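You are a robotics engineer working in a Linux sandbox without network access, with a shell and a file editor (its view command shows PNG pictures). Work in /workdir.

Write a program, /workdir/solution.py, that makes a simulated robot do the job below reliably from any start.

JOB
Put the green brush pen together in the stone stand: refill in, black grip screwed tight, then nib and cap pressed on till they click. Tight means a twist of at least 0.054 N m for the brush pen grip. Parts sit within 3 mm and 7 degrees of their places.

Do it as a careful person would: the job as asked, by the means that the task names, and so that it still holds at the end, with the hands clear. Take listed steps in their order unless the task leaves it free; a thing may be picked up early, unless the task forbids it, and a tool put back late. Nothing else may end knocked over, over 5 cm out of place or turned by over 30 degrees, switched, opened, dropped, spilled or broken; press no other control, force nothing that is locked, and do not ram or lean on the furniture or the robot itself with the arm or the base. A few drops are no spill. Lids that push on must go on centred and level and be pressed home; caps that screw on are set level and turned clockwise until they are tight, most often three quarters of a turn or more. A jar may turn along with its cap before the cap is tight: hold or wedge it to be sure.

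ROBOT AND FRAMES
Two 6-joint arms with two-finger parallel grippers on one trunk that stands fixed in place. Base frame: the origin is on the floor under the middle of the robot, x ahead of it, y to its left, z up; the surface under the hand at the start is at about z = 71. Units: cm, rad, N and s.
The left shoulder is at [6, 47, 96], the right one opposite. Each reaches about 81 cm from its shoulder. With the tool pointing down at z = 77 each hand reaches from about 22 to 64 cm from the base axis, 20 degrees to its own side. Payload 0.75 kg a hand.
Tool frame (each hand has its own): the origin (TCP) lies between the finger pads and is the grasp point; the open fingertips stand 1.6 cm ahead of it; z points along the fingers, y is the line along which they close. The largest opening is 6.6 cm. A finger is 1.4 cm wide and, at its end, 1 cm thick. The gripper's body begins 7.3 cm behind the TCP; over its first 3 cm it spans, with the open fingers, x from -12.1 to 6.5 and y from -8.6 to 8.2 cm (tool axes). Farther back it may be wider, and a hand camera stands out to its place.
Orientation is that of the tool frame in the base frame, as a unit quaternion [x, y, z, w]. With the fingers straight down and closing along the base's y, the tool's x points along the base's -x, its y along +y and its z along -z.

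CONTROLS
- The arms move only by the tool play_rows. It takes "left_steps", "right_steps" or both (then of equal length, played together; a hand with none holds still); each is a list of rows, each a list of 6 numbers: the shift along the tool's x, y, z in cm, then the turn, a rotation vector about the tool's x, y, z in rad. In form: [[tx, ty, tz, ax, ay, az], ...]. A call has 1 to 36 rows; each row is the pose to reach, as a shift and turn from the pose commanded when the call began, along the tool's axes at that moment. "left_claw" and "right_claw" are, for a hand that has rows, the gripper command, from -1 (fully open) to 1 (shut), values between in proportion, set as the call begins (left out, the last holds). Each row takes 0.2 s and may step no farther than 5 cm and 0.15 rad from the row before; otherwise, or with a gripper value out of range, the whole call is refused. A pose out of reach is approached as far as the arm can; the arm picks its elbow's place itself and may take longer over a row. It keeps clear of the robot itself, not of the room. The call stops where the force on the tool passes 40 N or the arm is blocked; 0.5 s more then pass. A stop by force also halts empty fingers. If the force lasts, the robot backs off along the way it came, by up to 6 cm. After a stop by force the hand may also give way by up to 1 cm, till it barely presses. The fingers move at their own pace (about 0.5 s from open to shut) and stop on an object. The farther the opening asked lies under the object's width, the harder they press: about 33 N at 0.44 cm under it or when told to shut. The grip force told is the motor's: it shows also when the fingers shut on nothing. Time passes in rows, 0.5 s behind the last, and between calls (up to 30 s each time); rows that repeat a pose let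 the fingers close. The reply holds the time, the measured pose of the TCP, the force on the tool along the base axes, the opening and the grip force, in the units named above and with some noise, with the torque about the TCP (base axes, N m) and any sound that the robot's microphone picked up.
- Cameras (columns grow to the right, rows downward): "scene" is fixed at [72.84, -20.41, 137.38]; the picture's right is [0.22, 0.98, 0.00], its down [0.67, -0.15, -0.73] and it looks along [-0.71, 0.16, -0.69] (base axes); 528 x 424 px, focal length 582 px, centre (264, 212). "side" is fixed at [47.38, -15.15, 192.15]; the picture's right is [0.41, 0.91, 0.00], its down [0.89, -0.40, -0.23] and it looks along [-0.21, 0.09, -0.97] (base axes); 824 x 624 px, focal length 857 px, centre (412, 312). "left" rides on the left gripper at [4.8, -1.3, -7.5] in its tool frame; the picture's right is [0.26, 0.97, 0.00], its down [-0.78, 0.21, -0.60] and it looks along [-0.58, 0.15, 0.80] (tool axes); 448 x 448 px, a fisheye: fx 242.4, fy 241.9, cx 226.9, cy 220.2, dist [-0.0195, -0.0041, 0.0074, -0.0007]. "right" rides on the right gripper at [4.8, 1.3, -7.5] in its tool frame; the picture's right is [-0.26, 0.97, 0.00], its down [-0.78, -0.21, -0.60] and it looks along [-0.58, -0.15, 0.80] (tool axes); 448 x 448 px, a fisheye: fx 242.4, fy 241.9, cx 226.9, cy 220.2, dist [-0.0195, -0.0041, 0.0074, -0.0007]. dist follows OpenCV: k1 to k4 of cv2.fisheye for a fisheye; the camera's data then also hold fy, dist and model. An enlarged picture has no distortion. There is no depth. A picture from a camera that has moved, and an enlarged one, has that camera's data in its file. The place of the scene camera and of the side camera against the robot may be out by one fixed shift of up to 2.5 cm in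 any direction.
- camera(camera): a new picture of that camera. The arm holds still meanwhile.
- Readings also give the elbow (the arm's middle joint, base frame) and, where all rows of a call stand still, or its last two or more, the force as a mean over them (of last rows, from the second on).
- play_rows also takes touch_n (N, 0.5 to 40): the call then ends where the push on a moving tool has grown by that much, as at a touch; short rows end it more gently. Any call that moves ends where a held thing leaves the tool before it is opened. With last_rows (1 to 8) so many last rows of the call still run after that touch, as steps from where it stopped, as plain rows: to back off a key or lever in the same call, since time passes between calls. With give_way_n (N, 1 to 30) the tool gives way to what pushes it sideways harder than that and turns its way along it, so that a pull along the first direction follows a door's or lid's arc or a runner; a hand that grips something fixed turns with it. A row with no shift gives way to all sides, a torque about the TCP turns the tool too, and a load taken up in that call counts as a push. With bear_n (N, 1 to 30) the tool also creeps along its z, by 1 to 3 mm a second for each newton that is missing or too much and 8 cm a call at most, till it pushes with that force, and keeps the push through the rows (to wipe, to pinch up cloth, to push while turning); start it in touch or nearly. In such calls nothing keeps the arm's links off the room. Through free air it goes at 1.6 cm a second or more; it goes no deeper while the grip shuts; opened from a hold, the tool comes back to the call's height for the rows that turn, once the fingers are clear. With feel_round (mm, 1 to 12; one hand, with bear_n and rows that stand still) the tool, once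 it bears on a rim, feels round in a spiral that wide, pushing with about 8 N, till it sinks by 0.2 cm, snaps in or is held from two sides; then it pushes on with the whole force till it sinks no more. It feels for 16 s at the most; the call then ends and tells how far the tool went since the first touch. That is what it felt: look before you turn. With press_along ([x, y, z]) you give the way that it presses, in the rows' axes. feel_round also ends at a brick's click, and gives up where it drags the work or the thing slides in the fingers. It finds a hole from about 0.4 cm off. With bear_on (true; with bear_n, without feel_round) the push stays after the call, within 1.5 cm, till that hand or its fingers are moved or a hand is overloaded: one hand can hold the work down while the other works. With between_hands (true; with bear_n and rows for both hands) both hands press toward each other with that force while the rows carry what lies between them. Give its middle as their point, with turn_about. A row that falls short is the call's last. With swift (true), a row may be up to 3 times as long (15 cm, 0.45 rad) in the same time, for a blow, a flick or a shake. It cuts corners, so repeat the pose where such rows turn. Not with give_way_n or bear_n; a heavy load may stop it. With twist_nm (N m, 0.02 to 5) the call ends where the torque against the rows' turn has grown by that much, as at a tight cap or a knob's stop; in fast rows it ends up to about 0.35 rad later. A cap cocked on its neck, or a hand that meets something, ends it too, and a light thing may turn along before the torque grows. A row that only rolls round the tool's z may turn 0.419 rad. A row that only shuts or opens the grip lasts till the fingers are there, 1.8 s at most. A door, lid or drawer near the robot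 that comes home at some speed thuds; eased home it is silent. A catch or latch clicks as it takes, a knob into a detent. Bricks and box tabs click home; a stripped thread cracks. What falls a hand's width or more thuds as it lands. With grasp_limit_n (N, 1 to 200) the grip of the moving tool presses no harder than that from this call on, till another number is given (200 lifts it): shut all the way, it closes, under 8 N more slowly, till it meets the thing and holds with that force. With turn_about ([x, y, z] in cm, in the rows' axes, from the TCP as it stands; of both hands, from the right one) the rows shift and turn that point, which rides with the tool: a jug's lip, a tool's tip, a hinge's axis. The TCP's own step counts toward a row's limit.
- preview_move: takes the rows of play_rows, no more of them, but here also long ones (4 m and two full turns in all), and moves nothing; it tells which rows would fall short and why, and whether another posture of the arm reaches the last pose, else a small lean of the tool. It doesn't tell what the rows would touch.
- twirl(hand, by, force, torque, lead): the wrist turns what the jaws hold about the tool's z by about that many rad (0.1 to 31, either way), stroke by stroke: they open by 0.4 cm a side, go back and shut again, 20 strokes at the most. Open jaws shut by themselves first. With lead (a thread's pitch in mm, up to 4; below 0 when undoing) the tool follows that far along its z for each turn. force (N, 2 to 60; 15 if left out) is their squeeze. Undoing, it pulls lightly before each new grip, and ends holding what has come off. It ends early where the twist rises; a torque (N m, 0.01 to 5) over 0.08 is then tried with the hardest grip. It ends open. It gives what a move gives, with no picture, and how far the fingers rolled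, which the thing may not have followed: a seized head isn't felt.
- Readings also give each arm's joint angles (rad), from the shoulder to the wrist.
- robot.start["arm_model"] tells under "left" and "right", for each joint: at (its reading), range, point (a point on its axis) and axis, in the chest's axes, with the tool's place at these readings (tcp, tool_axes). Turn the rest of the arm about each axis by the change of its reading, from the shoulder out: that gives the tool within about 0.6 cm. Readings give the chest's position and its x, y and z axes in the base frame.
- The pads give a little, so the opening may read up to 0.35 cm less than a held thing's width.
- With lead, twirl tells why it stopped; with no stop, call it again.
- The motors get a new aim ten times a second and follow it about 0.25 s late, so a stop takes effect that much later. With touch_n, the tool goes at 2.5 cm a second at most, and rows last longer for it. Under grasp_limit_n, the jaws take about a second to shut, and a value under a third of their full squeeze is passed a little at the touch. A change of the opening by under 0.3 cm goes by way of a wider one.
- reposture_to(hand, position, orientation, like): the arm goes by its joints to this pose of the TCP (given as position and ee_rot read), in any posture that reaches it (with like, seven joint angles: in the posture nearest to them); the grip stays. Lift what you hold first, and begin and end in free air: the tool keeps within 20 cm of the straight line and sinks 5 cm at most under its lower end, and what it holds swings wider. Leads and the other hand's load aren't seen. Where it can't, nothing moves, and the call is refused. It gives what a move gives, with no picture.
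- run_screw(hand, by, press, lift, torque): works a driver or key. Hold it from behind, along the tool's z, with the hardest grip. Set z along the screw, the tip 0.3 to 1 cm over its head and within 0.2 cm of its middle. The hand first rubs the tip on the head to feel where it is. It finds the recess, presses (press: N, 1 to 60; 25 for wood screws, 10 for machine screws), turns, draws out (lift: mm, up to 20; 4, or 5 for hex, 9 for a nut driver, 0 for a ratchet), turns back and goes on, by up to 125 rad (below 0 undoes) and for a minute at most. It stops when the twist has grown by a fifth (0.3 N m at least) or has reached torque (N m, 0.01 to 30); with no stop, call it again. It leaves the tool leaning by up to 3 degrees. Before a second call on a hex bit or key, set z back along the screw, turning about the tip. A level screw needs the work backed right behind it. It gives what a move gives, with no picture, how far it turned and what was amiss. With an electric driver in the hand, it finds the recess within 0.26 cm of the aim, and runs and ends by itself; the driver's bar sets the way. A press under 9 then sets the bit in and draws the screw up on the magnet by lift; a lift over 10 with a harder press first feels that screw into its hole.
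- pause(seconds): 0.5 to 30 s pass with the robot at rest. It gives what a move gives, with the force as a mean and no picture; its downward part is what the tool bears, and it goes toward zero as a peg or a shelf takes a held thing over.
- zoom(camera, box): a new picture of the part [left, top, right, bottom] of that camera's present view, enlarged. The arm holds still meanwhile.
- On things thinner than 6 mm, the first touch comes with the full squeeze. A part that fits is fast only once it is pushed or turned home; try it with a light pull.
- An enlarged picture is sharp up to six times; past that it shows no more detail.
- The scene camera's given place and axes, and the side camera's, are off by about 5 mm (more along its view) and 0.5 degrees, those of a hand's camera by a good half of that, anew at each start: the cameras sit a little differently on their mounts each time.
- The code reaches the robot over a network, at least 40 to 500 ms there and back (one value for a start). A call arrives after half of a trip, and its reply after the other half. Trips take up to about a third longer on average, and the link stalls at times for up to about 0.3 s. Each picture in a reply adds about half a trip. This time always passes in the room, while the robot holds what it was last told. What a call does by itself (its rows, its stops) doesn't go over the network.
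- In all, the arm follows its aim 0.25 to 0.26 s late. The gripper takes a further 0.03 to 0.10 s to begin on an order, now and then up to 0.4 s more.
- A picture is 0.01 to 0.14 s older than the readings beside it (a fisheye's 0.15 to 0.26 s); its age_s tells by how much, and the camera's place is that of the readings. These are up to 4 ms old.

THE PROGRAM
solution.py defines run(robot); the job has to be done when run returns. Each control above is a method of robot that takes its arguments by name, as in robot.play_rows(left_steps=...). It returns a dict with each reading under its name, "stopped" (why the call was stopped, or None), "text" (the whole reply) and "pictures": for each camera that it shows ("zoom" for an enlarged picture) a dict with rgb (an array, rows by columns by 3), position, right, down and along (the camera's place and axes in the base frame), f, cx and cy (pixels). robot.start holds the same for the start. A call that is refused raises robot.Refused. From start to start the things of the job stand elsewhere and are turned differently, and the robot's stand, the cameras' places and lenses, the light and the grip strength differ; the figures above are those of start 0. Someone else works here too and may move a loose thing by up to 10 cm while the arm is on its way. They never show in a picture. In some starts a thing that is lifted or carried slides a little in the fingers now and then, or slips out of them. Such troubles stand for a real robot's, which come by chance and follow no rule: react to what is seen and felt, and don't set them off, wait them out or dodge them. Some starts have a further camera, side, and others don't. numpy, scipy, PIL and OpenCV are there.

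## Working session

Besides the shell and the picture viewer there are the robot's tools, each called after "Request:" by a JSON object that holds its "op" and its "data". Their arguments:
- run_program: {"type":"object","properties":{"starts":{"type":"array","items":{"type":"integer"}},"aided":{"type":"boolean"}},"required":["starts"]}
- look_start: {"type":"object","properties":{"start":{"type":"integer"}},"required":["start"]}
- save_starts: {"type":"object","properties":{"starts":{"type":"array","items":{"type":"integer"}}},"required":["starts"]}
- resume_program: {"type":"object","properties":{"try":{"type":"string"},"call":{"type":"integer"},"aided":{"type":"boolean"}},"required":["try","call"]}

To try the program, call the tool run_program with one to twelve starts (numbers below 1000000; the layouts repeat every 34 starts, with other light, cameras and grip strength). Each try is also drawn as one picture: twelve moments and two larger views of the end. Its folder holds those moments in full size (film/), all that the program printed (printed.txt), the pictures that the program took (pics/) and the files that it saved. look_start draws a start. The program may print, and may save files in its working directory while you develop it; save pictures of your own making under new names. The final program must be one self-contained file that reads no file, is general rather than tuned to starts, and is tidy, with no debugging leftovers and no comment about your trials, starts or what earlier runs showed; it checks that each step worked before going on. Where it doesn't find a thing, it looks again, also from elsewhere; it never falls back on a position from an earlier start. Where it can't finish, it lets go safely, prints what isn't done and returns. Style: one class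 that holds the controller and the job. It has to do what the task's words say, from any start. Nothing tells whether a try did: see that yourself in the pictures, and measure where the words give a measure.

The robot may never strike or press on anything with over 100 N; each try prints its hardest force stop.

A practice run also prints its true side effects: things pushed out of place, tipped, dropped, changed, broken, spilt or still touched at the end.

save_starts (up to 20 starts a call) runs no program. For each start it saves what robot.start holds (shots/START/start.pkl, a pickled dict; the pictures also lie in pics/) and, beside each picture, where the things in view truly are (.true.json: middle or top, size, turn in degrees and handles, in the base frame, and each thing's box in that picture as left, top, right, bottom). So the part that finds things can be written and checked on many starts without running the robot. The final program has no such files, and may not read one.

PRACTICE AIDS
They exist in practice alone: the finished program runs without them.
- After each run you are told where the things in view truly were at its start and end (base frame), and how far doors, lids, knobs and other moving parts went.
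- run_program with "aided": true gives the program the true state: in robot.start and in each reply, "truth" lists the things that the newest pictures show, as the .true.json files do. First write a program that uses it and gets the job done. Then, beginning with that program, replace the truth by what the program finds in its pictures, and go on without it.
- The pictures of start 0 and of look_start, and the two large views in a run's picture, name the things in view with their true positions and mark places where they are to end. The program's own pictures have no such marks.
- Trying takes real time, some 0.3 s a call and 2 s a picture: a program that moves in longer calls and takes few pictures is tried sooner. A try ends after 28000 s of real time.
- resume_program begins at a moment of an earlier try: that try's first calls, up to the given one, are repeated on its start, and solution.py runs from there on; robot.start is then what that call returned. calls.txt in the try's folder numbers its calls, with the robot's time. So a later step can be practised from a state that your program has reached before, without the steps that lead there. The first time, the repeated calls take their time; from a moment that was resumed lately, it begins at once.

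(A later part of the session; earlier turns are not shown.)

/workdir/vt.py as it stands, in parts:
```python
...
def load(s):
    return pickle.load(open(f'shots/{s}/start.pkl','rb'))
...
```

```bash
cd /workdir; sed -n 301,622p src/f_ctrl.py
```

```text
            moved = {**tools, **{arm.name: nudge(tools[arm.name], root @ z) for arm, root, z in zip(arms, roots, x)}}
            for name, step in zip(loose, x[len(arms):]):
                pivot = pose(UP * (PARTS[name].pinch if name in PARTS else 0))
                at = self.things[name].at if name in PARTS else BARREL_HOLE
                moved[name] = at @ pivot @ nudge(np.eye(4), step) @ inverse(pivot)
            return moved

        def arrange(x):
            moved = poses(x)
            return {arm.name: moved[arm.name] @ arm.mount for arm in arms}, self.scene(moved)

        for k, (arm, root) in enumerate(zip(arms, roots)):
            if np.linalg.norm(root[:3]) + 20 * np.linalg.norm(root[3:]) > 0.6:
                view = min((view for view in views if view.camera == arm.name), key=lambda view: view.focal[0])
                step = shake_fit(view, self.eye(view), self.scene(), list(self.things),
                                 tools[arm.name][:3, 3], root @ root.T, self.rng)
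                start[6 * k:6 * k + 6] = np.linalg.solve(root, step)
        result = fit(views, arrange, spread, list(self.things), start)
        result.good = all(share(result, arm.name)[0] > 0.45 and share(result, arm.name)[1] > 30 for arm in arms)
        if result.good:
            moved = poses(result.x)
            for k, (arm, root, (H, P)) in enumerate(zip(arms, roots, doubts)):
                mine = slice(6 * k, 6 * k + 6)
                gain = P @ H.T @ np.linalg.inv(root.T)
                arm.errors = arm.errors + gain @ result.x[mine]
                arm.errors[12:] += gap(moved[arm.name], self.tool(arm))
                arm.cov = P - gain @ (np.eye(6) - result.cov[mine, mine]) @ gain.T
                arm.seen_at = forward(arm, arm.q)[0]
            for name in loose:
                self.things[name].at = moved[name]
        return result

    def inspect(self, name, views, spread, **loose):
        """Finds a part near its supposed place in these views; tells whether it is there."""
        thing = self.things[name]
        before = thing.at
        if self.measure(views, **{name: np.minimum(spread, PINCHED)}, **loose).good:
            grounds = self.grounds(views, name)
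            fitted = self.place_of(name)
            T, score = hunt(grounds, SHAPES[name], fitted, PARTS[name].pinch, spread, self.rng)
            thing.at = thing.at @ inverse(fitted) @ T
            result = self.measure(views, **{name: np.minimum(spread, PINCHED)}, **loose)
            if result.good and score > 0.04 and share(result, body=name)[0] > 0.4:
                return True
        thing.at = before
        return False

    def spot_stand(self, view):
        """Where the stand is by this view alone, or None. The green barrel gives it away."""
        arm, eye = self.arms[view.camera], self.eye(view)
        hands = {key: body for key, body in self.scene().items() if key not in self.things}
        feet = np.array(list(product(np.arange(18, 70, 0.5), np.arange(-40, 40, 0.5), [TABLE_Z + STAND_HEIGHT])))
        posts = best_places([backdrop(view, eye, hands, arm.table)], POST, feet, np.tile(UP, (len(feet), 1)), 3)
        trials = []
        for post, heading in product(posts, np.arange(0, 360, 10) * DEG):
            T = post @ pose(rotation=turn(UP * heading))
            edges = visible_edges(view, eye, self.scene({"stand": T}), list(self.things), step=7)
            if len(edges.owner) > 20:
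                trials.append((contrast(view, edges, edges.pixels, edges.normals, 4), T))
        spread = np.array([0.8, 0.8, 1.5, 3 * DEG, 3 * DEG, 5 * DEG])
        best, found = 0.7, None
        for _, T in sorted(trials, key=lambda trial: -trial[0])[:4]:
            scene, about = self.scene({"stand": T}), pose(T[:3, 3])

            def moved(x):
                return nudge(about, x) @ inverse(about) @ eye

            def arrange(x):
                shift = moved(x) @ inverse(eye)
                return {arm.name: moved(x)}, {**scene, **{key: (body, shift @ at) for key, (body, at) in hands.items()}}

            start = shake_fit(view, eye, scene, list(self.things), T[:3, 3], np.diag(spread ** 2), self.rng)
            result = fit([view], arrange, spread, list(self.things), start)
            part, count = share(result, body="stand")
            if part > best and count > 50 and share(result, body="barrel")[0] > 0.5:
                best, found = part, eye @ inverse(moved(result.x)) @ T
        return found

    def find_stand(self, views):
        """Sets the stand's place from these views; tells whether any shows it."""
        found = [T for T in map(self.spot_stand, views) if T is not None]
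        if found:
            mean = np.mean(found, 0)
            self.things["stand"].at = pose([*mean[:2, 3], TABLE_Z + STAND_HEIGHT], frame(UP, mean[:3, 1]))
            for arm in self.arms.values():
                arm.cov[12:, 12:] += np.diag([0.3, 0.3, 0.3, 0.005, 0.005, 0.01]) ** 2
        return bool(found)

    def resting_places(self, name, middle, reach):
        """Feet and axes of the ways in which a part may stand or lie near `middle`."""
        stand, length = self.place_of("stand"), SHAPES[name].cones[-1][2]
        offsets = np.arange(-reach, reach, 0.5)
        spots = np.array(list(product(middle[0] + offsets, middle[1] + offsets, [stand[2, 3] - 0.1])))
        spots[distance_to([(SHAPES["stand"], stand)], spots) > 0, 2] -= STAND_HEIGHT - 0.1
        ways = level(np.arange(0, 2 * np.pi, 1.5 / length))
        lying = spots[:, None] + UP * PARTS[name].width / 2 - ways * length / 2
        return (np.vstack([spots, lying.reshape(-1, 3)]),
                np.vstack([np.tile(UP, (len(spots), 1)), np.tile(ways, (len(spots), 1))]))

    def search(self, name, views, middle, reach):
        """Looks for a part anywhere near `middle`, and then closely at the likeliest places."""
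        body, grounds = SHAPES[name], self.grounds(views, name)
        half = body.cones[-1][2] / 2
        places = best_places(grounds, body, *self.resting_places(name, middle, reach), 8)
        places.append(self.place_of("stand") @ pose(PARTS[name].hole))
        found = sorted((hunt(grounds, body, T, half, ASTRAY, self.rng) for T in places), key=lambda f: -f[1])
        for T, score in found[:2]:
            if score < 0.15:
                break
            close = [self.shoot(self.arms[view.camera], apply(T, UP * half), 14) for view in views]
            turned = T @ pose(UP * 2 * half, turn([np.pi, 0, 0]))
            ways = [T, turned] if T[2, 2] < 0.7 else [T]
            T, score = max((hunt(self.grounds(close, name), body, way, half, ASTRAY, self.rng) for way in ways),
                           key=lambda f: f[1])
            self.put(name, "stand", T)
            if score > 0.2 and self.inspect(name, close, LOOSE):
                return True
            del self.things[name]
        return False

    # ------------------------------------------------------------ planning

    def bearing(self, arm, point):
        """The heading from the arm's shoulder to a point."""
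        way = np.asarray(point) - arm.points[SHOULDER] - arm.errors[12:15]
        return np.arctan2(way[1], way[0])

    def posture(self, arm, T, elbow=0.5):
        """The motor angles for a tool pose if the arm can work there, else None."""
        seed = arm.zero.copy()
        seed[1:] = 0.4, 1.4, 0, 1.0, 0
        home = forward(arm, seed)[0]
        seed[WAIST] += (self.bearing(arm, T[:3, 3]) - self.bearing(arm, home[:3, 3])) * arm.axes[WAIST][2]
        home = forward(arm, seed)[0]
        rest = home[:3, :3].T @ align(T[:3, 2], home[:3, 2]) @ T[:3, :3]
        seed[ROLL] += np.arctan2(rest[1, 0], rest[0, 0]) * np.sign(forward(arm, seed)[1][3:, ROLL] @ home[:3, 2])
        q = joints_for(arm, T, seed, arm.errors)
        if q is None:
            return None
        q[ROLL] = (q[ROLL] + np.pi) % (2 * np.pi) - np.pi
        inside = np.all(q > arm.limits[:, 0] + 0.15) and np.all(q < arm.limits[:, 1] - 0.15)
        return q if inside and q[ELBOW] > elbow and q[PITCH] > 0.3 and self.board_room(arm, q) > 2.5 else None

    @staticmethod
    def board_room(arm, q):
        hand = hand_bodies(arm.name, forward(arm, q)[0], FULL_WIDTH).values()
        return distance_to([(BOARD, np.eye(4))], skin(hand)).min()

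    def room(self, arm, T, width, but=()):
        """How freely the hand at T, with what it holds, stands among the things and the other hand.
        Fingertips may come closer to the stand and the table than the rest."""
        hand = list(hand_bodies(arm.name, T, width).values())
        stand = (SHAPES["stand"], self.place_of("stand"))
        other = self.other(arm)
        others = list(hand_bodies(other.name, self.tool(other), other.width).values())

        def above(points):
            return np.minimum(distance_to([stand], points), points[:, 2] - stand[1][2, 3] + STAND_HEIGHT)

        rooms = [above(skin(hand[:2])).min() + 0.8, above(skin(hand[2:])).min(), apart(hand, others) - 1.5]
        balls = {name: beads(SHAPES[name], self.place_of(name, {arm.name: T}))
                 for name in self.things if name != "stand" and name not in but}
        load = balls.pop(self.held_by(arm), None)
        for points, radii in balls.values():
            rooms.append(np.min(distance_to(hand, points) - radii))
            if load:
                rooms.append(np.min(np.linalg.norm(points[:, None] - load[0], axis=2) - radii[:, None] - load[1]))
        if load:
            rooms.append(np.min(np.minimum(above(load[0]), distance_to(others, load[0])) - load[1]))
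        return min(rooms)

    def route(self, arm, goal, width):
        """Motor angles of the lowest clear way to a pose."""
        def clear(path, least):
            return path is not None and all(
                self.room(arm, forward(arm, q, arm.errors)[0], width) > least and self.board_room(arm, q) > 1
                for q in path)

        here = self.tool(arm)
        leave, enter = (min(self.room(arm, T, width), 1.2) - 0.4 for T in (here, goal))
        ups, downs = {0: [arm.q]}, {}
        for height in (0, 2.5, 5, 8, 12, 16):
            up = self.path_to(arm, [raised(here, height)], 1.5)
            if height and clear(up, leave):
                ups[height] = up
            over = self.posture(arm, raised(goal, height), elbow=0.35)
            down = None if over is None else self.path_to(arm, [goal], 1.5, over)
            if clear(down, enter):
                downs[height] = [over, *down] if height else [over]
        for rise, drop in sorted(product(ups, downs), key=sum):
            a, b = ups[rise][-1], downs[drop][0]
            step = gap(forward(arm, b)[0], forward(arm, a)[0])
            rows = int(max(np.linalg.norm(step[:3]) / 2.5, np.abs(b - a).max() / 0.11)) + 1
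            across = list(np.linspace(a, b, rows + 1))
            if clear(across, 1.5):
                return ups[rise][int(not rise):] + across[1:] + downs[drop][1:]
        raise Setback(f"the {arm.name} hand has no clear way")

    def lookout(self, arm, point, swing=0.0, low=0.0):
        """A pose, out of the other hand's way, from which the camera overlooks `point`."""
        for back, lean in product((18, 15, 21, 11, 25), (22, 10, 34)):
            heading = self.bearing(arm, point) + swing
            T = pose(point - back * level(heading), tool_axes(heading, lean * DEG))
            T[2, 3] = TABLE_Z + STAND_HEIGHT + 18 - low
            if self.posture(arm, T) is not None:
                return T
        raise Setback(f"the {arm.name} hand has no place to look from")

    def watch_pose(self, arm, point, busy):
        """A pose from which the arm's camera sees `point` from the side, clear of the other
        hand's poses `busy`."""
        across = busy[0][:3, 1]
        hands = [body for T in busy for body in hand_bodies("", T, 3.5).values()]
        options = []
        for swing, lean, back, high in product(np.arange(-45, 46, 15) * DEG, np.array([35, 25, 15]) * DEG,
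                                               (12, 15, 18, 22), (0, 3, 6)):
            heading = self.bearing(arm, point) + swing
            T = raised(pose(point - back * level(heading), tool_axes(heading, lean)), high)
            options.append((back + high - 12 * abs(level(heading) @ across) - 5 * lean + 2 * abs(swing), T))
        for _, T in sorted(options, key=lambda option: option[0]):
            if (self.posture(arm, T) is not None and self.room(arm, T, FULL_WIDTH) > 2.5
                    and apart(list(hand_bodies("", T, FULL_WIDTH).values()), hands) > 4):
                return T
        raise Setback("there is no place to watch from")

    def best_over_pen(self, arm, name, grasp):
        """The cost and the pose of the best way to hold a part on the pen with this grasp."""
        part = PARTS[name]
        seat = pose(self.on_pen(part.seat))
        facing = np.arctan2(*-(inverse(grasp)[:3, :3] @ [0.1, 0, -1])[1::-1])
        options = []
        for swing in np.arange(-60, 61, 15) * DEG:
            T = seat @ pose(rotation=turn(UP * (self.bearing(arm, seat[:3, 3]) + swing - facing))) @ inverse(grasp)
            low, high = (self.posture(arm, raised(T, height), elbow) for height, elbow in
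                         ((part.mouth - part.seat, 0.75), (part.top - part.seat + 2.5, 0.55)))
            if low is not None and high is not None and self.posture(arm, T) is not None:
                options.append((strain(low) + 0.3 * strain(high), T))
        for cost, T in sorted(options, key=lambda option: option[0]):
            if self.room(arm, T, part.width + 1.3, but=["barrel", *self.mounted(), name]) > 0.6:
                return cost, T
        return np.inf, None

    def best_laid_down(self, arm, name, grasp):
        """The cost and the pose of the best way to lay a part on the table beside the stand,
        with its top toward a shoulder, so that it can be taken up anew at a better slant."""
        stand, part = self.place_of("stand"), PARTS[name]
        options = []
        for spot, swing, taker in product(((9.5, 7), (9.5, -7), (-2, 18.5), (-2, -18.5), (3, 18.5), (3, -18.5)),
                                          np.arange(-45, 46, 15) * DEG, self.arms.values()):
            point = apply(stand, [*spot, part.width / 2 - STAND_HEIGHT])
            axis = -level(self.bearing(taker, point) + swing)
            reach = np.linalg.norm(point - taker.points[SHOULDER])
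            for side in (1, -1):
                P = pose(point - axis * part.pinch, frame(axis, side * np.cross(UP, axis)))
                T = P @ inverse(grasp)
                if T[2, 2] < -0.5:
                    options.append((2 * abs(swing) + 0.3 * abs(reach - 60), T))
        for cost, T in sorted(options, key=lambda option: option[0]):
            P = T @ grasp
            points, radii = beads(SHAPES[name], P)
            if (np.min(distance_to([(SHAPES["stand"], stand)], points) - radii) > 1.5
                    and all(self.posture(arm, raised(T, height)) is not None for height in (0, 8))
                    and self.room(arm, T, part.width + 1.3, but=[name]) > 0.6):
                return cost, T
        return np.inf, None

    def pinches(self, arm, name):
        """Tool poses that pinch a part where it is, grouped by their slant against the part."""
        P = self.place_of(name)
        point, axis = apply(P, UP * PARTS[name].pinch), P[:3, 2]
        if axis[2] > 0.7:
            for lean in np.arange(0, 51, 10) * DEG:
                headings = self.bearing(arm, point) + np.arange(-75, 76, 15) * DEG
                yield abs(lean - 0.4), [pinch_pose(point, align(UP, axis) @ tool_axes(h, lean)) for h in headings]
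        else:
            for lean, flip in product(np.arange(40, 141, 10) * DEG, (0, 1)):
                axes = frame(axis, np.cross(UP, axis)) @ tool_axes(0, lean) @ turn(UP * flip * np.pi)
                yield abs(lean - 0.4), [pinch_pose(point, turn(axis * tip * DEG) @ axes) for tip in (0, 8, -8)]

    def plan_pick(self, name):
        """The arm, and its pose against the part, that serve best to pick it up and bring it on."""
        width, plans = PARTS[name].width + 1.3, []
        for arm in self.arms.values():
            for cost, poses in self.pinches(arm, name):
                picks = []
                for T in poses:
                    q = self.posture(arm, T, elbow=0.6)
                    if q is not None and self.posture(arm, raised(T, 5)) is not None:
                        room = min(self.room(arm, raised(T, height), width, but=[name]) for height in (0, 3))
                        if room > 0.4:
                            picks.append((0.6 * strain(q) + 3 * max(1.5 - room, 0), T))
                if picks:
                    pick_cost, T = min(picks, key=lambda pick: pick[0])
                    grasp = inverse(T) @ self.place_of(name)
                    grasp[:3, :3] = frame(grasp[:3, 2], [0, 1, 0])
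                    plans.append(Record(cost=2 * cost + pick_cost + self.rng.uniform(0, 0.3), arm=arm, T=T, grasp=grasp))
        for destination, steepest in ((self.best_over_pen, -0.55), (self.best_laid_down, 1)):
            costs = [plan.cost + destination(plan.arm, name, plan.grasp)[0] if plan.grasp[2, 2] < steepest else np.inf
                     for plan in plans]
            if np.isfinite(costs).any():
                plan = plans[np.argmin(costs)]
                return plan.arm, inverse(self.place_of(name)) @ plan.T
        raise Setback(f"no hand can take the {name} where it is")

    def plan_strokes(self):
        """The arm, its lean, and the first and last heading of the strokes that screw the grip on."""
        point, plans = self.on_pen(PARTS["grip"].seat + 1.3), []
        for arm, lean in product(self.arms.values(), np.array([0, 18, 24, 30, 36]) * DEG):
            middle = self.bearing(arm, point)
            for half in np.array([150] if lean == 0 else [60, 50, 40, 30]) * DEG:
                poses = [pinch_pose(point, tool_axes(middle + half * k, lean)) for k in (-1, 0, 1)]
                joints = [self.posture(arm, T, elbow=0.8) for T in poses]
                if all(q is not None for q in joints) and all(
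                        self.room(arm, T, 3.4, but=["barrel", *self.mounted()]) > 1 for T in poses):
                    cost = 4 / half + 0.5 * max(strain(joints[1]), lean and strain(joints[0]), lean and strain(joints[2]))
                    plans.append((cost + lean, arm, lean, middle + half, middle - half))
        if not plans:
            raise Setback("no hand can turn the grip")
        return min(plans, key=lambda plan: plan[0])[1:]

    def mounted(self):
        return [name for name, thing in self.things.items() if thing.on == "barrel"]
```

```bash
cd /workdir; cat src/g_job.py src/h_run.py; cat devx.py; cat mk.sh mkx.sh; cat t1.py; cat vt.py ov.py
```

```text
    # ------------------------------------------------------------ the job

    def prepare(self):
        """Finds the stand, and learns where the cameras and the tools truly are."""
        self.things = {"stand": Record(on=None, at=pose([40, 0, TABLE_Z + STAND_HEIGHT])),
                       "barrel": Record(on="stand", at=BARREL_HOLE),
                       **{name: Record(on="stand", at=pose(part.hole)) for name, part in PARTS.items()}}
        unsure = [arm for arm in self.arms.values() if not self.calibrate_mount(arm, arm.first_view)]
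        if not self.find_stand([arm.first_view for arm in self.arms.values()]):
            self.seek_stand()
        middle = self.place_of("stand")[:3, 3]
        for arm in self.arms.values():
            self.renew_command(arm)
        for swing, low in ((0, -3), (20 * DEG, 3)):
            for arm, side in zip(self.in_turn(), (1, -1)):
                self.travel(arm, self.lookout(arm, middle, swing * (1 if arm.name == "left" else -1), low))
                view = self.shoot(arm)
                if arm in unsure and self.calibrate_mount(arm, view):
                    unsure.remove(arm)
                self.measure([view])

    def in_turn(self):
        """Both arms, the one that is nearer to the pen first."""
        pen = self.on_pen(12)
        return sorted(self.arms.values(), key=lambda arm: np.linalg.norm(self.tool(arm)[:2, 3] - pen[:2]))

    def look_round(self, point, low=0.0):
        """Takes both hands back to overlook a point, and gives their pictures."""
        for arm in self.in_turn():
            goal = self.lookout(arm, point, low=low)
            if np.linalg.norm(gap(goal, self.tool(arm))[:3]) > 1.5:
                self.travel(arm, goal, None if self.held_by(arm) else FULL_WIDTH)
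        return [self.shoot(arm) for arm in self.arms.values()]

    def seek_stand(self):
        """Looks for the stand from several places."""
        for point in ((42, 0), (48, -14), (48, 14), (34, 0), (56, 0)):
            if self.find_stand(self.look_round(np.array([*point, 0.0]), low=-8)):
                return
        raise Setback("the stand is not to be seen")

    def survey(self, wanted=None):
        """Makes sure of the stand and of all loose parts. The wanted one is sought farther too."""
        views = self.look_round(self.place_of("stand")[:3, 3])
        if any(share(self.measure([view]), body="stand")[0] < 0.6 for view in views):
            if not self.find_stand(views):
                self.seek_stand()
            views = self.look_round(self.place_of("stand")[:3, 3])
            if not all([self.measure([view]).good for view in views]):
                raise Setback("the stand's place is not clear")
        stand = self.place_of("stand")
        loose = [name for name, thing in self.things.items() if name in PARTS and thing.on == "stand"]
        for name in loose:
            T = self.place_of(name)
            if sum(likeness(ground, SHAPES[name], T[None, :3, 3], T[None, :3, 2], 0.25)[0]
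                   for ground in self.grounds(views, name)) < 0.1:
                del self.things[name]
        for name in PARTS:
            if name not in self.things:
                self.search(name, views, stand[:3, 3], 20)
        for offset in ((6, -14), (6, 14), (14, 0), (-6, 0), (8, -26), (20, -14), (20, 14)):
            if wanted is None or wanted in self.things:
                return
            point = apply(stand, [*offset, 0])
            views = self.look_round(point, low=-4)
            for view in views:
                self.measure([view])
            self.search(wanted, views, point, 16)
        if wanted not in self.things:
            raise Setback(f"the {wanted} is not to be seen")

    def pick(self, name):
        """Takes hold of a part where it is, and returns the arm that has it."""
        arm, hold = self.plan_pick(name)
        part, tips = PARTS[name], np.array([TIP_X, 0, TIP_Z])
        resting = LOOSE if self.things[name].on == "stand" else UNSEATED

        def goal():
            return self.place_of(name) @ hold

        over = max(apply(self.place_of(name), UP * SHAPES[name].cones[-1][2])[2] - apply(goal(), tips)[2], 1) + 1.3
        self.travel(arm, raised(goal(), over), part.width + 1.4)
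        for height in (0.6, 0):
            if not self.inspect(name, [self.shoot(arm)], resting):
                raise Setback(f"the {name} is no longer where it was")
            if height:
                self.settle(arm, raised(goal(), over), tips, within=0.3, height=0.8)
                self.go(arm, raised(goal(), height))
        if self.settle(arm, goal(), tips, within=0.1, height=0.15) > 0.3:
            raise Setback(f"the fingers can't get round the {name}")
        self.set_width(arm, 0)
        if not -0.4 < arm.width - part.width < 0.2:
            self.set_width(arm, part.width + 1.4)
            raise Setback(f"the fingers missed the {name}")
        self.put(name, arm.name, self.place_of(name))
        self.things[name].at[1, 3] -= apply(self.things[name].at, UP * part.pinch)[1]
        return arm

    def lift(self, arm, name):
        """Draws a part gently out of its hole, or off the place where it rests."""
        foot = self.place_of(name)[:3, 3]
        sunk = self.place_of("stand")[2, 3] - foot[2] if self.place_of(name)[2, 2] > 0.7 else 0
        self.creep(arm, self.things[name].at[:3, 3], foot + UP * (np.clip(sunk, 0.2, 2.5) + 0.2), 9)
        self.go(arm, raised(self.tool(arm), 2.5), pace=1.2)

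    def let_go(self, arm, name, on):
        """Opens the fingers, and only then raises the hand."""
        self.put(name, on, self.place_of(name))
        self.set_width(arm, PARTS[name].width + 1.5)
        self.go(arm, raised(self.tool(arm), 3), pace=1.2)

    def lay_down(self, arm, name):
        """Lays the held part beside the stand."""
        _, T = self.best_laid_down(arm, name, self.things[name].at)
        if T is None:
            raise Setback(f"there is no place to lay the {name} down")
        self.travel(arm, raised(T, 3))
        self.measure([self.shoot(arm)])
        self.go(arm, raised(T, 0.6))
        self.creep(arm, np.array([TIP_X, 0, TIP_Z]), apply(raised(T, -0.3), [TIP_X, 0, TIP_Z]), 1.5)
        self.let_go(arm, name, "stand")

    def over_pen(self, arm, name, height):
        """The tool pose that has the held part in line with the pen, with its foot at that height."""
        P, T = self.place_of(name), self.tool(arm)
        R = align(P[:3, 2], self.place_of("barrel")[:3, 2])
        return pose(self.on_pen(height) + R @ (T[:3, 3] - P[:3, 3]), R @ T[:3, :3])

    def line_up(self, arm, name, height):
        """Brings the held part in line with the pen, by both hands' pictures."""
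        length = SHAPES[name].cones[-1][2]
        for attempt in range(5):
            foot = self.place_of(name)[:3, 3]
            middle = (foot + self.on_pen(height - 1)) / 2
            views = [self.shoot(arm, middle + UP * min(length, 9) / 2, length + 3),
                     self.shoot(self.other(arm), middle + UP * min(length, 7) / 4, min(length, 7) + 3)]
            if not self.inspect(name, views, SLID, barrel=PLAY):
                raise Setback(f"the {name} is not clearly seen in the fingers")
            goal, local = self.over_pen(arm, name, height), self.things[name].at[:3, 3]
            miss = apply(goal, local) - self.place_of(name)[:3, 3]
            near = np.linalg.norm(miss[:2]) < 0.3 and abs(miss[2]) < 0.6 and np.linalg.norm(gap(goal, self.tool(arm))[3:]) < 2.5 * DEG
            if miss[2] < -0.6 and np.linalg.norm(miss[:2]) > 0.3:
                self.go(arm, raised(goal, -miss[2] - 0.3))
            if self.settle(arm, goal, local) < 0.15 and near:
                return
        raise Setback(f"the {name} can't be brought in line with the pen")

    def insert(self, arm, name):
        """Lowers the held part into its place; tells whether it got there."""
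        part, foot = PARTS[name], self.things[name].at[:3, 3]

        def height():
            return apply(inverse(self.place_of("barrel")), self.place_of(name)[:3, 3])[2]

        if name == "refill":
            self.creep(arm, foot, self.on_pen(part.mouth - 1.2), 1.5)
            if height() > part.mouth - 0.8:
                return False
            tips = apply(inverse(self.things[name].at), [TIP_X, 0, TIP_Z])[2]
            self.go(arm, self.over_pen(arm, name, max(part.mouth + 0.9 - tips, part.seat)), pace=0.4, learn=False)
            return True
        if name == "grip":
            self.creep(arm, foot, self.on_pen(part.seat + 0.3), 3)
            return height() < part.seat + 0.75
        self.clicked = False
        self.creep(arm, foot, self.on_pen(part.seat + 0.5), 3, till_click=True)
        if height() > part.seat + 0.8:
            return False
        self.creep(arm, foot, self.on_pen(part.seat - 0.5), 9, till_click=True)
        return True

    def seat_gap(self, name, arms):
        """How far a part stands above its seat on the pen, by these hands' pictures."""
        part = PARTS[name]
        before = self.things[name].at
        self.things[name].at = pose(UP * np.clip(before[2, 3], part.seat, part.seat + 0.6))
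        point = self.on_pen(max(part.seat + 1, 9))
        if not self.inspect(name, [self.shoot(arm, point, 8) for arm in arms], UNSEATED, barrel=PLAY):
            raise Setback(f"the {name} is not seen on the pen")
        return self.things[name].at[2, 3] - part.seat

    def mount(self, name):
        """Puts a part in or on the pen, and checks that it sits there."""
        part = PARTS[name]
        self.survey(name)
        arm = self.arms.get(self.things[name].on)
        if self.things[name].on == "barrel":
            arm = self.pick(name)
            self.insert(arm, name)
        else:
            for _ in range(3):
                if arm is None:
                    arm = self.pick(name)
                    self.lift(arm, name)
                grasp = self.things[name].at
                seated = self.best_over_pen(arm, name, grasp)[1] if grasp[2, 2] < -0.45 else None
                if seated is not None:
                    break
                self.lay_down(arm, name)
                self.survey(name)
                arm = None
            else:
                raise Setback(f"the {name} can't be held upright")
            hover = raised(seated, part.top - part.seat + 2)
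            watcher = self.other(arm)
            self.travel(watcher, self.watch_pose(watcher, self.on_pen(part.mouth), [hover, seated]), FULL_WIDTH)
            self.measure([self.shoot(watcher)])
            self.travel(arm, hover)
            for _ in range(3):
                for height in sorted({part.top, part.mouth}, reverse=True):
                    self.line_up(arm, name, height + 0.5)
                if self.insert(arm, name):
                    break
                self.go(arm, self.over_pen(arm, name, part.top + 1.2))
            else:
                raise Setback(f"the {name} doesn't go into its place")
        clicked = self.clicked
        self.let_go(arm, name, "barrel")
        proud = self.seat_gap(name, [arm, self.other(arm)])
        allowed = {"refill": 0.3, "grip": 0.8}.get(name, 0.25 if clicked and self.clicked else 0.06)
        if proud > allowed:
            raise Setback(f"the {name} is not home")
        if name != "grip":
            self.things[name].at = pose(UP * part.seat)

    def screw_grip(self):
        """Turns the grip clockwise, stroke by stroke, till it is down and tight. The squeeze is
        limited, so that the fingers slip before the thread could suffer."""
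        self.survey()
        arm, lean, first, last = self.plan_strokes()
        watcher, part = self.other(arm), PARTS["grip"]
        across = TIP_X if lean else 0.05
        tips = np.array([across, 0, TIP_Z])

        def at(heading):
            return pinch_pose(apply(self.place_of("grip"), UP * 1.1), tool_axes(heading, lean), across)

        def swing(start, end, load=0):
            if lean:
                path = self.path_to(arm, map(at, np.linspace(start, end, int(abs(end - start) / 0.1) + 2)[1:]), 2.6)
            else:
                path = [arm.q + np.eye(6)[ROLL] * by
                        for by in np.linspace(0, start - end, int(abs(end - start) / 0.39) + 2)[1:]]
            if path is None or not self.follow(arm, path, learn=False, load=load):
                raise Setback("a stroke on the grip was held up")

        middle = (first + last) / 2
        sweep = [at(heading) for heading in (middle, *np.linspace(first, last, 13))]
        self.travel(watcher, self.watch_pose(watcher, self.on_pen(part.seat + 1), sweep), FULL_WIDTH)
        self.measure([self.shoot(watcher)])
        self.travel(arm, raised(at(middle), 4.5), 3.6)
        self.measure([self.shoot(arm)])
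        self.settle(arm, raised(at(middle), 4.5), tips, within=0.3, height=0.8)
        self.go(arm, at(middle))
        self.measure([self.shoot(arm)])
        swing(middle, first)
        left, turned, tests = np.inf, 0.0, 0
        while turned < 14 * np.pi and tests < 6:
            proud = self.seat_gap("grip", [watcher])
            if proud > 0.12 or not turned:
                left = (max(proud, 0) + 0.05) / PITCH_OF_THREAD * 2 * np.pi
            if not turned:
                self.measure([self.shoot(arm)])
            self.settle(arm, at(first), tips, within=0.12 if lean else 0.06, height=0.3)
            self.set_width(arm, 0, force=14 if left > 0 else 20 if tests < 2 else 200)
            if abs(arm.width - part.width) > 0.4:
                self.set_width(arm, 3.6)
                raise Setback("the fingers missed the grip")
            load = self.load_for(arm, tips, 2)
            if left > 0:
                stops = [first, max(last, first - max(left, 1))]
            else:
                stops, tests = np.linspace(first, first - min(first - last, 1.5), 6), tests + 1
            twists = []
            for start, end in zip(stops, stops[1:]):
                swing(start, end, load)
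                twists.append(arm.twist / np.cos(lean))
            turned, left = turned + first - stops[-1], left - (first - stops[-1])
            self.follow(arm, [arm.q], learn=False)
            self.set_width(arm, 3.6)
            if len(twists) > 1 and np.mean(twists[1:]) > 0.08:
                self.go(arm, raised(self.tool(arm), 4), pace=1.2)
                if self.seat_gap("grip", [watcher]) > 0.15:
                    raise Setback("the grip binds before it is down")
                self.things["grip"].at = pose(UP * part.seat)
                return
            swing(stops[-1], first)
        raise Setback("the grip doesn't get tight")

    def withdraw(self):
        """Puts down what is still held, and takes both hands clear."""
        for arm in self.in_turn():
            name = self.held_by(arm)
            if name:
                self.lay_down(arm, name)
        for arm in self.in_turn():
            self.travel(arm, self.lookout(arm, self.place_of("stand")[:3, 3]), FULL_WIDTH)

    def work(self):
        steps = [("finding the stand", self.prepare),
                 ("putting the refill in", lambda: self.mount("refill")),
                 ("setting the grip on", lambda: self.mount("grip")),
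                 ("screwing the grip tight", self.screw_grip),
                 ("pressing the nib on", lambda: self.mount("nib")),
                 ("pressing the cap on", lambda: self.mount("cap"))]
        while steps and self.attempt(*steps[0], tries=5):
            steps.pop(0)
        if not self.attempt("taking the hands clear", self.withdraw, tries=3):
            steps.append(("taking the hands clear", None))
        print("Not done: " + ", ".join(text for text, _ in steps) if steps else "The brush pen is put together.")

    def attempt(self, text, step, tries):
        for _ in range(tries):
            try:
                step()
                return True
            except (Setback, self.robot.Refused) as reason:
                print(f"Setback in {text}: {reason}")
        return False


def run(robot):
    PenAssembly(robot).work()
# dev wrapper: logging, overlays, checkpoints
import pickle,os,sys,time
np.set_printoptions(precision=2,suppress=True,linewidth=190)
def overlay(view,eye,scene,names,k=1,reach=3):
    im=cv2.resize(view.rgb,None,fx=k,fy=k,interpolation=cv2.INTER_CUBIC)
    im=np.clip((im/255.)**.75*290,0,255).astype(np.uint8)
    e=visible_edges(view,eye,scene,names)
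    if len(e.owner)==0: return im
    at,w=find_edges(view,e,reach)
    for p,a,ww in zip(e.pixels,at,w):
        c=(0,255,255) if ww>0.3 and abs(a)<1.2 else (255,0,0)
        cv2.circle(im,tuple(np.round(((p+0.5)*k-0.5)*16).astype(int)),10,c,-1,cv2.LINE_AA,4)
    return im
class Dbg(PenAssembly):
    def __init__(s,robot,state=None):
        s.n=0; s.log=[('start',{},robot.start)]; s.truth={t['name']:t for t in robot.start.get('truth',[])}
        os.makedirs('ov',exist_ok=True); os.makedirs('st',exist_ok=True)
        if state:
            d=pickle.load(open(state,'rb')); first=d.pop('first'); s.__dict__.update(d)
            now=robot.start
            class R:
                start=first; Refused=robot.Refused
                def __getattr__(_,k): return getattr(robot,k)
            s.robot=R()
        else: super().__init__(robot)
    def keep(s,tag=''):
        d={k:v for k,v in s.__dict__.items() if k not in('robot','log')}; d['first']=s.robot.start
        pickle.dump(d,open(f'st/{s.n}.pkl','wb')); print('== state',s.n,tag,flush=True)
    def call(s,control,**kw):
        r=super().call(control,**kw); s.n+=1
        s.log.append((control,kw,r))
        for t in r.get('truth',[]): s.truth[t['name']]=t
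        if 'left_position' in r:
            extra=[l for l in r['text'].split('\n') if not l.startswith(('left_','right_','chest','clock')) and 'joints allow' not in l]
            if extra or r['stopped']: print(s.n,'!!',control,r['stopped'],extra,flush=True)
        return r
    def rel(s,T): return inverse(s.places['stand'])@T
    def follow(s,arm,path,*a,**kw):
        q0=arm.q.copy(); ok=super().follow(arm,path,*a,**kw)
        g=gap(s.tool(arm),forward(arm,path[-1],arm.errors)[0])
        print(s.n,arm.name[0],'mv',len(path),'by',gap(forward(arm,path[-1])[0],forward(arm,q0)[0])[:3],'miss',g[:3],'dq',np.round((arm.q-path[-1])*1e3).astype(int),'F',arm.force,'w',arm.width,flush=True)
        return ok
    def measure(s,views,loose=None,*a,**kw):
        before={h:s.tool(x) for h,x in s.arms.items()}; t=time.process_time()
        r=super().measure(views,loose,*a,**kw)
        txt=' '.join(f'{c[0]}.{b}={v[0]}/{v[1]}' for (c,b),v in r.tally.items())
        print(s.n,'see','ok' if r.good else 'BAD',txt,f'{time.process_time()-t:.1f}s')
        for h in sorted({v.camera for v in views}):
            g=gap(s.tool(s.arms[h]),before[h])
            if np.abs(g[:3]).max()>.04 or np.abs(g[3:]).max()>.2*DEG: print('     ',h,'corr',g[:3],g[3:]/DEG)
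        for n in (loose or {}):
            T=s.rel(s.place_of(n)); print('     ',n,T[:3,3],'tilt',T[:2,2]/DEG,end='')
            for x in s.arms.values():
                if x.holds==n: print(' tips at',apply(inverse(x.grasp),[TIP_X,0,TIP_Z]),'axis in tool',x.grasp[:2,2]/DEG,end='')
            print(flush=True)
        sc=s.scene(); names=[k for k in sc if isinstance(k,str)]
        cv2.imwrite(f'ov/{s.n:03d}.jpg',np.hstack([overlay(v,s.tool(s.arms[v.camera])@s.arms[v.camera].mount,sc,names) for v in views])[...,::-1],[1,92])
        return r
    def dump(s): pickle.dump(s.log,open('log.pkl','wb'))
cd /workdir; cat src/a_geom.py src/b_model.py src/c_vision.py src/d_tones.py src/e_arm.py src/f_ctrl.py src/g_job.py > eng.py
cd /workdir; sh mk.sh; cat eng.py devx.py $1 > solution.py
import sys,time
from eng import *
from vt import *
np.set_printoptions(precision=2,suppress=True,linewidth=190)
class R:
    Refused=KeyError
    def __init__(s,n): s.start=load(n)
def fresh(n):
    d=PenAssembly(R(n))
    d.things = {"stand": Record(on=None, at=pose([40, 0, TABLE_Z + STAND_HEIGHT])),"barrel": Record(on="stand", at=BARREL_HOLE),**{name: Record(on="stand", at=pose(part.hole)) for name, part in PARTS.items()}}
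    return d
def true_barrel(n):
    return np.array({**truth(n,'left'),**truth(n,'right'),**truth(n,'scene')}['brush pen barrel']['centre'])
if __name__=='__main__':
  for n in range(int(sys.argv[1]),int(sys.argv[2])):
    d=fresh(n); b=true_barrel(n); t=time.time(); out=[]
    for a in d.arms.values():
        ok=d.calibrate_mount(a,a.first_view)
        T=d.spot_stand(a.first_view)
        out.append(f'{ok} '+('None' if T is None else f'{T[:3,3]-[b[0],b[1],75.6]} {turn_of(T)/DEG}'))
    print(n,b[:2],' | '.join(out),'%.1fs'%(time.time()-t),flush=True)
import pickle,json,glob,cv2,numpy as np
def load(s):
    return pickle.load(open(f'shots/{s}/start.pkl','rb'))
def truth(s,cam):
    return {t['name']:t for t in json.load(open(f'shots/{s}/pics/000_{cam}.true.json'))['things']}
def save(name,rgb): cv2.imwrite('v/'+name+'.png',np.ascontiguousarray(rgb[...,::-1]))
def tile(ims,n):
    h=max(i.shape[0] for i in ims); w=max(i.shape[1] for i in ims)
    rows=(len(ims)+n-1)//n
    out=np.zeros((rows*h,n*w,3),np.uint8)
    for k,i in enumerate(ims):
        out[k//n*h:k//n*h+i.shape[0],k%n*w:k%n*w+i.shape[1]]=i
    return out
def runlog(r):
    return pickle.load(open(glob.glob(f'/workdir/runs/{r:03d}_*')[0]+'/log.pkl','rb'))
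def pics(L):
    return [(i,k,p) for i,(n,kw,r) in enumerate(L) if i>0 for k,p in r['pictures'].items()]
def lab(im,t):
    im=im.copy(); cv2.putText(im,str(t),(3,14),0,0.5,(255,255,0),1); return im
import sys,glob,cv2,numpy as np
from vt import *
r=glob.glob(f'runs/{int(sys.argv[1]):03d}_*')[0]
fs=sorted(glob.glob(r+'/ov/*.jpg'))
if len(sys.argv)>2:
    a=sys.argv[2:]
    fs=fs[int(a[0]):] if a[0].startswith('-') else [f for f in fs if str(int(f[-7:-4])) in a]
ims=[]
for f in fs:
    im=cv2.imread(f)[...,::-1]
    for k in range(0,im.shape[1],448): ims.append(lab(np.ascontiguousarray(im[:448,k:k+448]),f[-7:-4]))
save('t',tile(ims[:16],4))
```

```bash
cd /workdir; python - <<'E'
import pickle,glob
L=pickle.load(open(glob.glob('runs/014_*')[0]+'/log.pkl','rb'))
print(len(L))
for n,kw,r in L[1:6]:
    print(n,{k:(v if not isinstance(v,list) or len(v)<8 else '...') for k,v in kw.items()},list(r.keys()))
    for k,p in r['pictures'].items(): print(k,{a:(b if a!='rgb' else b.shape) for a,b in p.items()})
for n,kw,r in L:
    if n=='zoom':
        print(kw,{a:(b if a!='rgb' else b.shape) for a,b in r['pictures']['zoom'].items()}); print(r['text']); break
for n,kw,r in L:
    if 'heard' in r['text']: print(r['text']); break
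s=pickle.load(open('shots/1/start.pkl','rb')); print(s.keys()); print({a:(b if a!='rgb' else b.shape) for a,b in s['pictures']['left'].items()})
import json; print(json.load(open('shots/1/pics/000_scene.true.json'))['things'][:7])
E
```

```text
116
play_rows {'right_steps': '...', 'right_claw': -1.0} ['stopped', 'text', 'clock', 'left_position', 'left_ee_rot', 'left_ft_force', 'left_wrist_torque', 'left_gripper_width', 'left_grip_force', 'left_joint angles', 'left_elbow', 'right_position', 'right_ee_rot', 'right_ft_force', 'right_wrist_torque', 'right_gripper_width', 'right_grip_force', 'right_joint angles', 'right_elbow', "right joints allow a turn about the tool's z of", 'chest position', 'chest axes', 'truth', 'pictures']
camera {'camera': 'right'} ['stopped', 'text', 'taken', 'truth', 'pictures']
right {'position': array([ 21.19, -21.56,  95.3 ]), 'right': array([-0.2825,  0.9439,  0.171 ]), 'down': array([ 0.3715, -0.0567,  0.9267]), 'along': array([ 0.8844,  0.3253, -0.3346]), 'f': 242.4, 'cx': 226.9, 'cy': 220.2, 'fy': 241.9, 'dist': array([-0.0195, -0.0041,  0.0074, -0.0007]), 'model': 'fisheye', 'age_s': 0.168, 'rgb': (448, 448, 3)}
play_rows {'left_steps': '...', 'left_claw': 0.33333333333333326} ['stopped', 'text', 'clock', 'left_position', 'left_ee_rot', 'left_ft_force', 'left_wrist_torque', 'left_gripper_width', 'left_grip_force', 'left_joint angles', 'left_elbow', 'right_position', 'right_ee_rot', 'right_ft_force', 'right_wrist_torque', 'right_gripper_width', 'right_grip_force', 'right_joint angles', 'right_elbow', "left joints allow a turn about the tool's z of", 'chest position', 'chest axes', 'truth', 'pictures']
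camera {'camera': 'left'} ['stopped', 'text', 'taken', 'truth', 'pictures']
left {'position': array([3.312e+01, 6.000e-02, 8.481e+01]), 'right': array([ 0.7123,  0.6763, -0.1878]), 'down': array([ 0.3182, -0.0727,  0.9452]), 'along': array([ 0.6256, -0.7331, -0.267 ]), 'f': 242.4, 'cx': 226.9, 'cy': 220.2, 'fy': 241.9, 'dist': array([-0.0195, -0.0041,  0.0074, -0.0007]), 'model': 'fisheye', 'age_s': 0.164, 'rgb': (448, 448, 3)}
play_rows {'left_steps': '...'} ['stopped', 'text', 'clock', 'left_position', 'left_ee_rot', 'left_ft_force', 'left_wrist_torque', 'left_gripper_width', 'left_grip_force', 'left_joint angles', 'left_elbow', 'right_position', 'right_ee_rot', 'right_ft_force', 'right_wrist_torque', 'right_gripper_width', 'right_grip_force', 'right_joint angles', 'right_elbow', "left joints allow a turn about the tool's z of", 'chest position', 'chest axes', 'truth', 'pictures']
{'camera': 'left', 'box': [163.89037600304675, 76.72274812069672, 290.81744443849004, 203.64981655614002]} {'position': array([33.06, -4.98, 93.64]), 'right': array([ 0.7121,  0.6814, -0.1689]), 'down': array([ 0.3057, -0.0845,  0.9484]), 'along': array([ 0.632 , -0.727 , -0.2685]), 'f': 708.4, 'cx': 222.0, 'cy': 496.6, 'age_s': 0.177, 'rgb': (448, 448, 3)}
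2.92 times; it has an f, cx and cy of its own
clock: 333.5
left_position: [38.57, -11.68, 87.93]
left_ee_rot: [0.462, 0.844, -0.148, 0.228]
left_ft_force: [-7.6, 12.6, -2.5]
left_wrist_torque: [-0.4, -0.34, 0.02]
left_gripper_width: 0.83
left_grip_force: 33.3
left_joint angles: [1.061, 0.894, 0.0, 0.852, 0.01, 0.845, 0.056]
left_elbow: [19.24, 23.07, 110.07]
right_position: [28.89, -18.52, 92.0]
right_ee_rot: [-0.235, 0.925, 0.088, 0.287]
right_ft_force: [0.4, 0.5, -0.5]
right_wrist_torque: [0.0, 0.0, -0.01]
right_gripper_width: 6.6
right_grip_force: 0.1
right_joint angles: [1.044, -0.124, 0.0, 2.344, -0.665, 0.461, 1.079]
right_elbow: [7.13, -45.09, 126.33]
left joints allow a turn about the tool's z of: [2.967, -2.967]
chest position: [0.01, -0.02, 96.01]
chest axes: [[1.0, 0.0, 0.0], [0.0, 1.0, 0.0], [0.0, 0.0, 1.0]]
heard: snap
dict_keys(['stopped', 'text', 'clock', 'left_position', 'left_ee_rot', 'left_ft_force', 'left_wrist_torque', 'left_gripper_width', 'left_grip_force', 'left_joint angles', 'left_elbow', 'right_position', 'right_ee_rot', 'right_ft_force', 'right_wrist_torque', 'right_gripper_width', 'right_grip_force', 'right_joint angles', 'right_elbow', 'chest position', 'chest axes', 'pictures', 'arm_model'])
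{'position': array([ 30.49,  21.18, 107.35]), 'right': array([-0.2549,  0.9669,  0.0096]), 'down': array([0.7806, 0.1999, 0.5922]), 'along': array([ 0.5707,  0.1584, -0.8057]), 'f': 242.4, 'cx': 226.9, 'cy': 220.2, 'fy': 241.9, 'dist': array([-0.0195, -0.0041,  0.0074, -0.0007]), 'model': 'fisheye', 'age_s': 0.223, 'rgb': (448, 448, 3)}
[{'name': 'ink refill', 'centre': [34.0, 17.6, 78.2], 'size': [1.0, 1.0, 10.0], 'yaw': -90.0, 'tilt': 0, 'foot_top_z': [73.2, 83.2], 'box': [299, 231, 308, 276]}, {'name': 'brush pen grip', 'centre': [31.2, 5.7, 76.5], 'size': [1.7, 1.7, 4.5], 'yaw': 87.0, 'tilt': 100, 'foot_top_z': [74.9, 78.1], 'box': [314, 318, 346, 338]}, {'name': 'brush nib', 'centre': [34.0, 13.0, 76.3], 'size': [1.0, 1.0, 4.5], 'yaw': -90.0, 'tilt': 0, 'foot_top_z': [74.1, 78.6], 'box': [315, 277, 323, 294]}, {'name': 'green brush pen cap', 'centre': [34.0, -1.6, 77.4], 'size': [1.8, 1.8, 5.6], 'yaw': -90.0, 'tilt': 0, 'foot_top_z': [74.6, 80.2], 'box': [372, 332, 392, 368]}, {'name': 'brush pen barrel', 'centre': [34.0, 8.0, 77.4], 'size': [1.6, 1.8, 9.2], 'yaw': -90.0, 'tilt': 0, 'foot_top_z': [72.8, 82.0], 'box': [332, 276, 347, 318]}, {'name': 'stone pen stand', 'centre': [32.0, 8.0, 73.3], 'size': [24.0, 11.2, 4.6], 'yaw': -90.0, 'tilt': 0, 'foot_top_z': [71.0, 75.6], 'box': [251, 257, 414, 420]}, {'name': 'sponge', 'centre': [57.0, 24.0, 72.6], 'corners': [[61.9, 26.2, 71.3], [53.1, 27.7, 71.3], [52.1, 21.8, 72.7], [60.9, 20.3, 73.9]], 'top_z': 74.2, 'box': [362, 203, 425, 246]}]
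```

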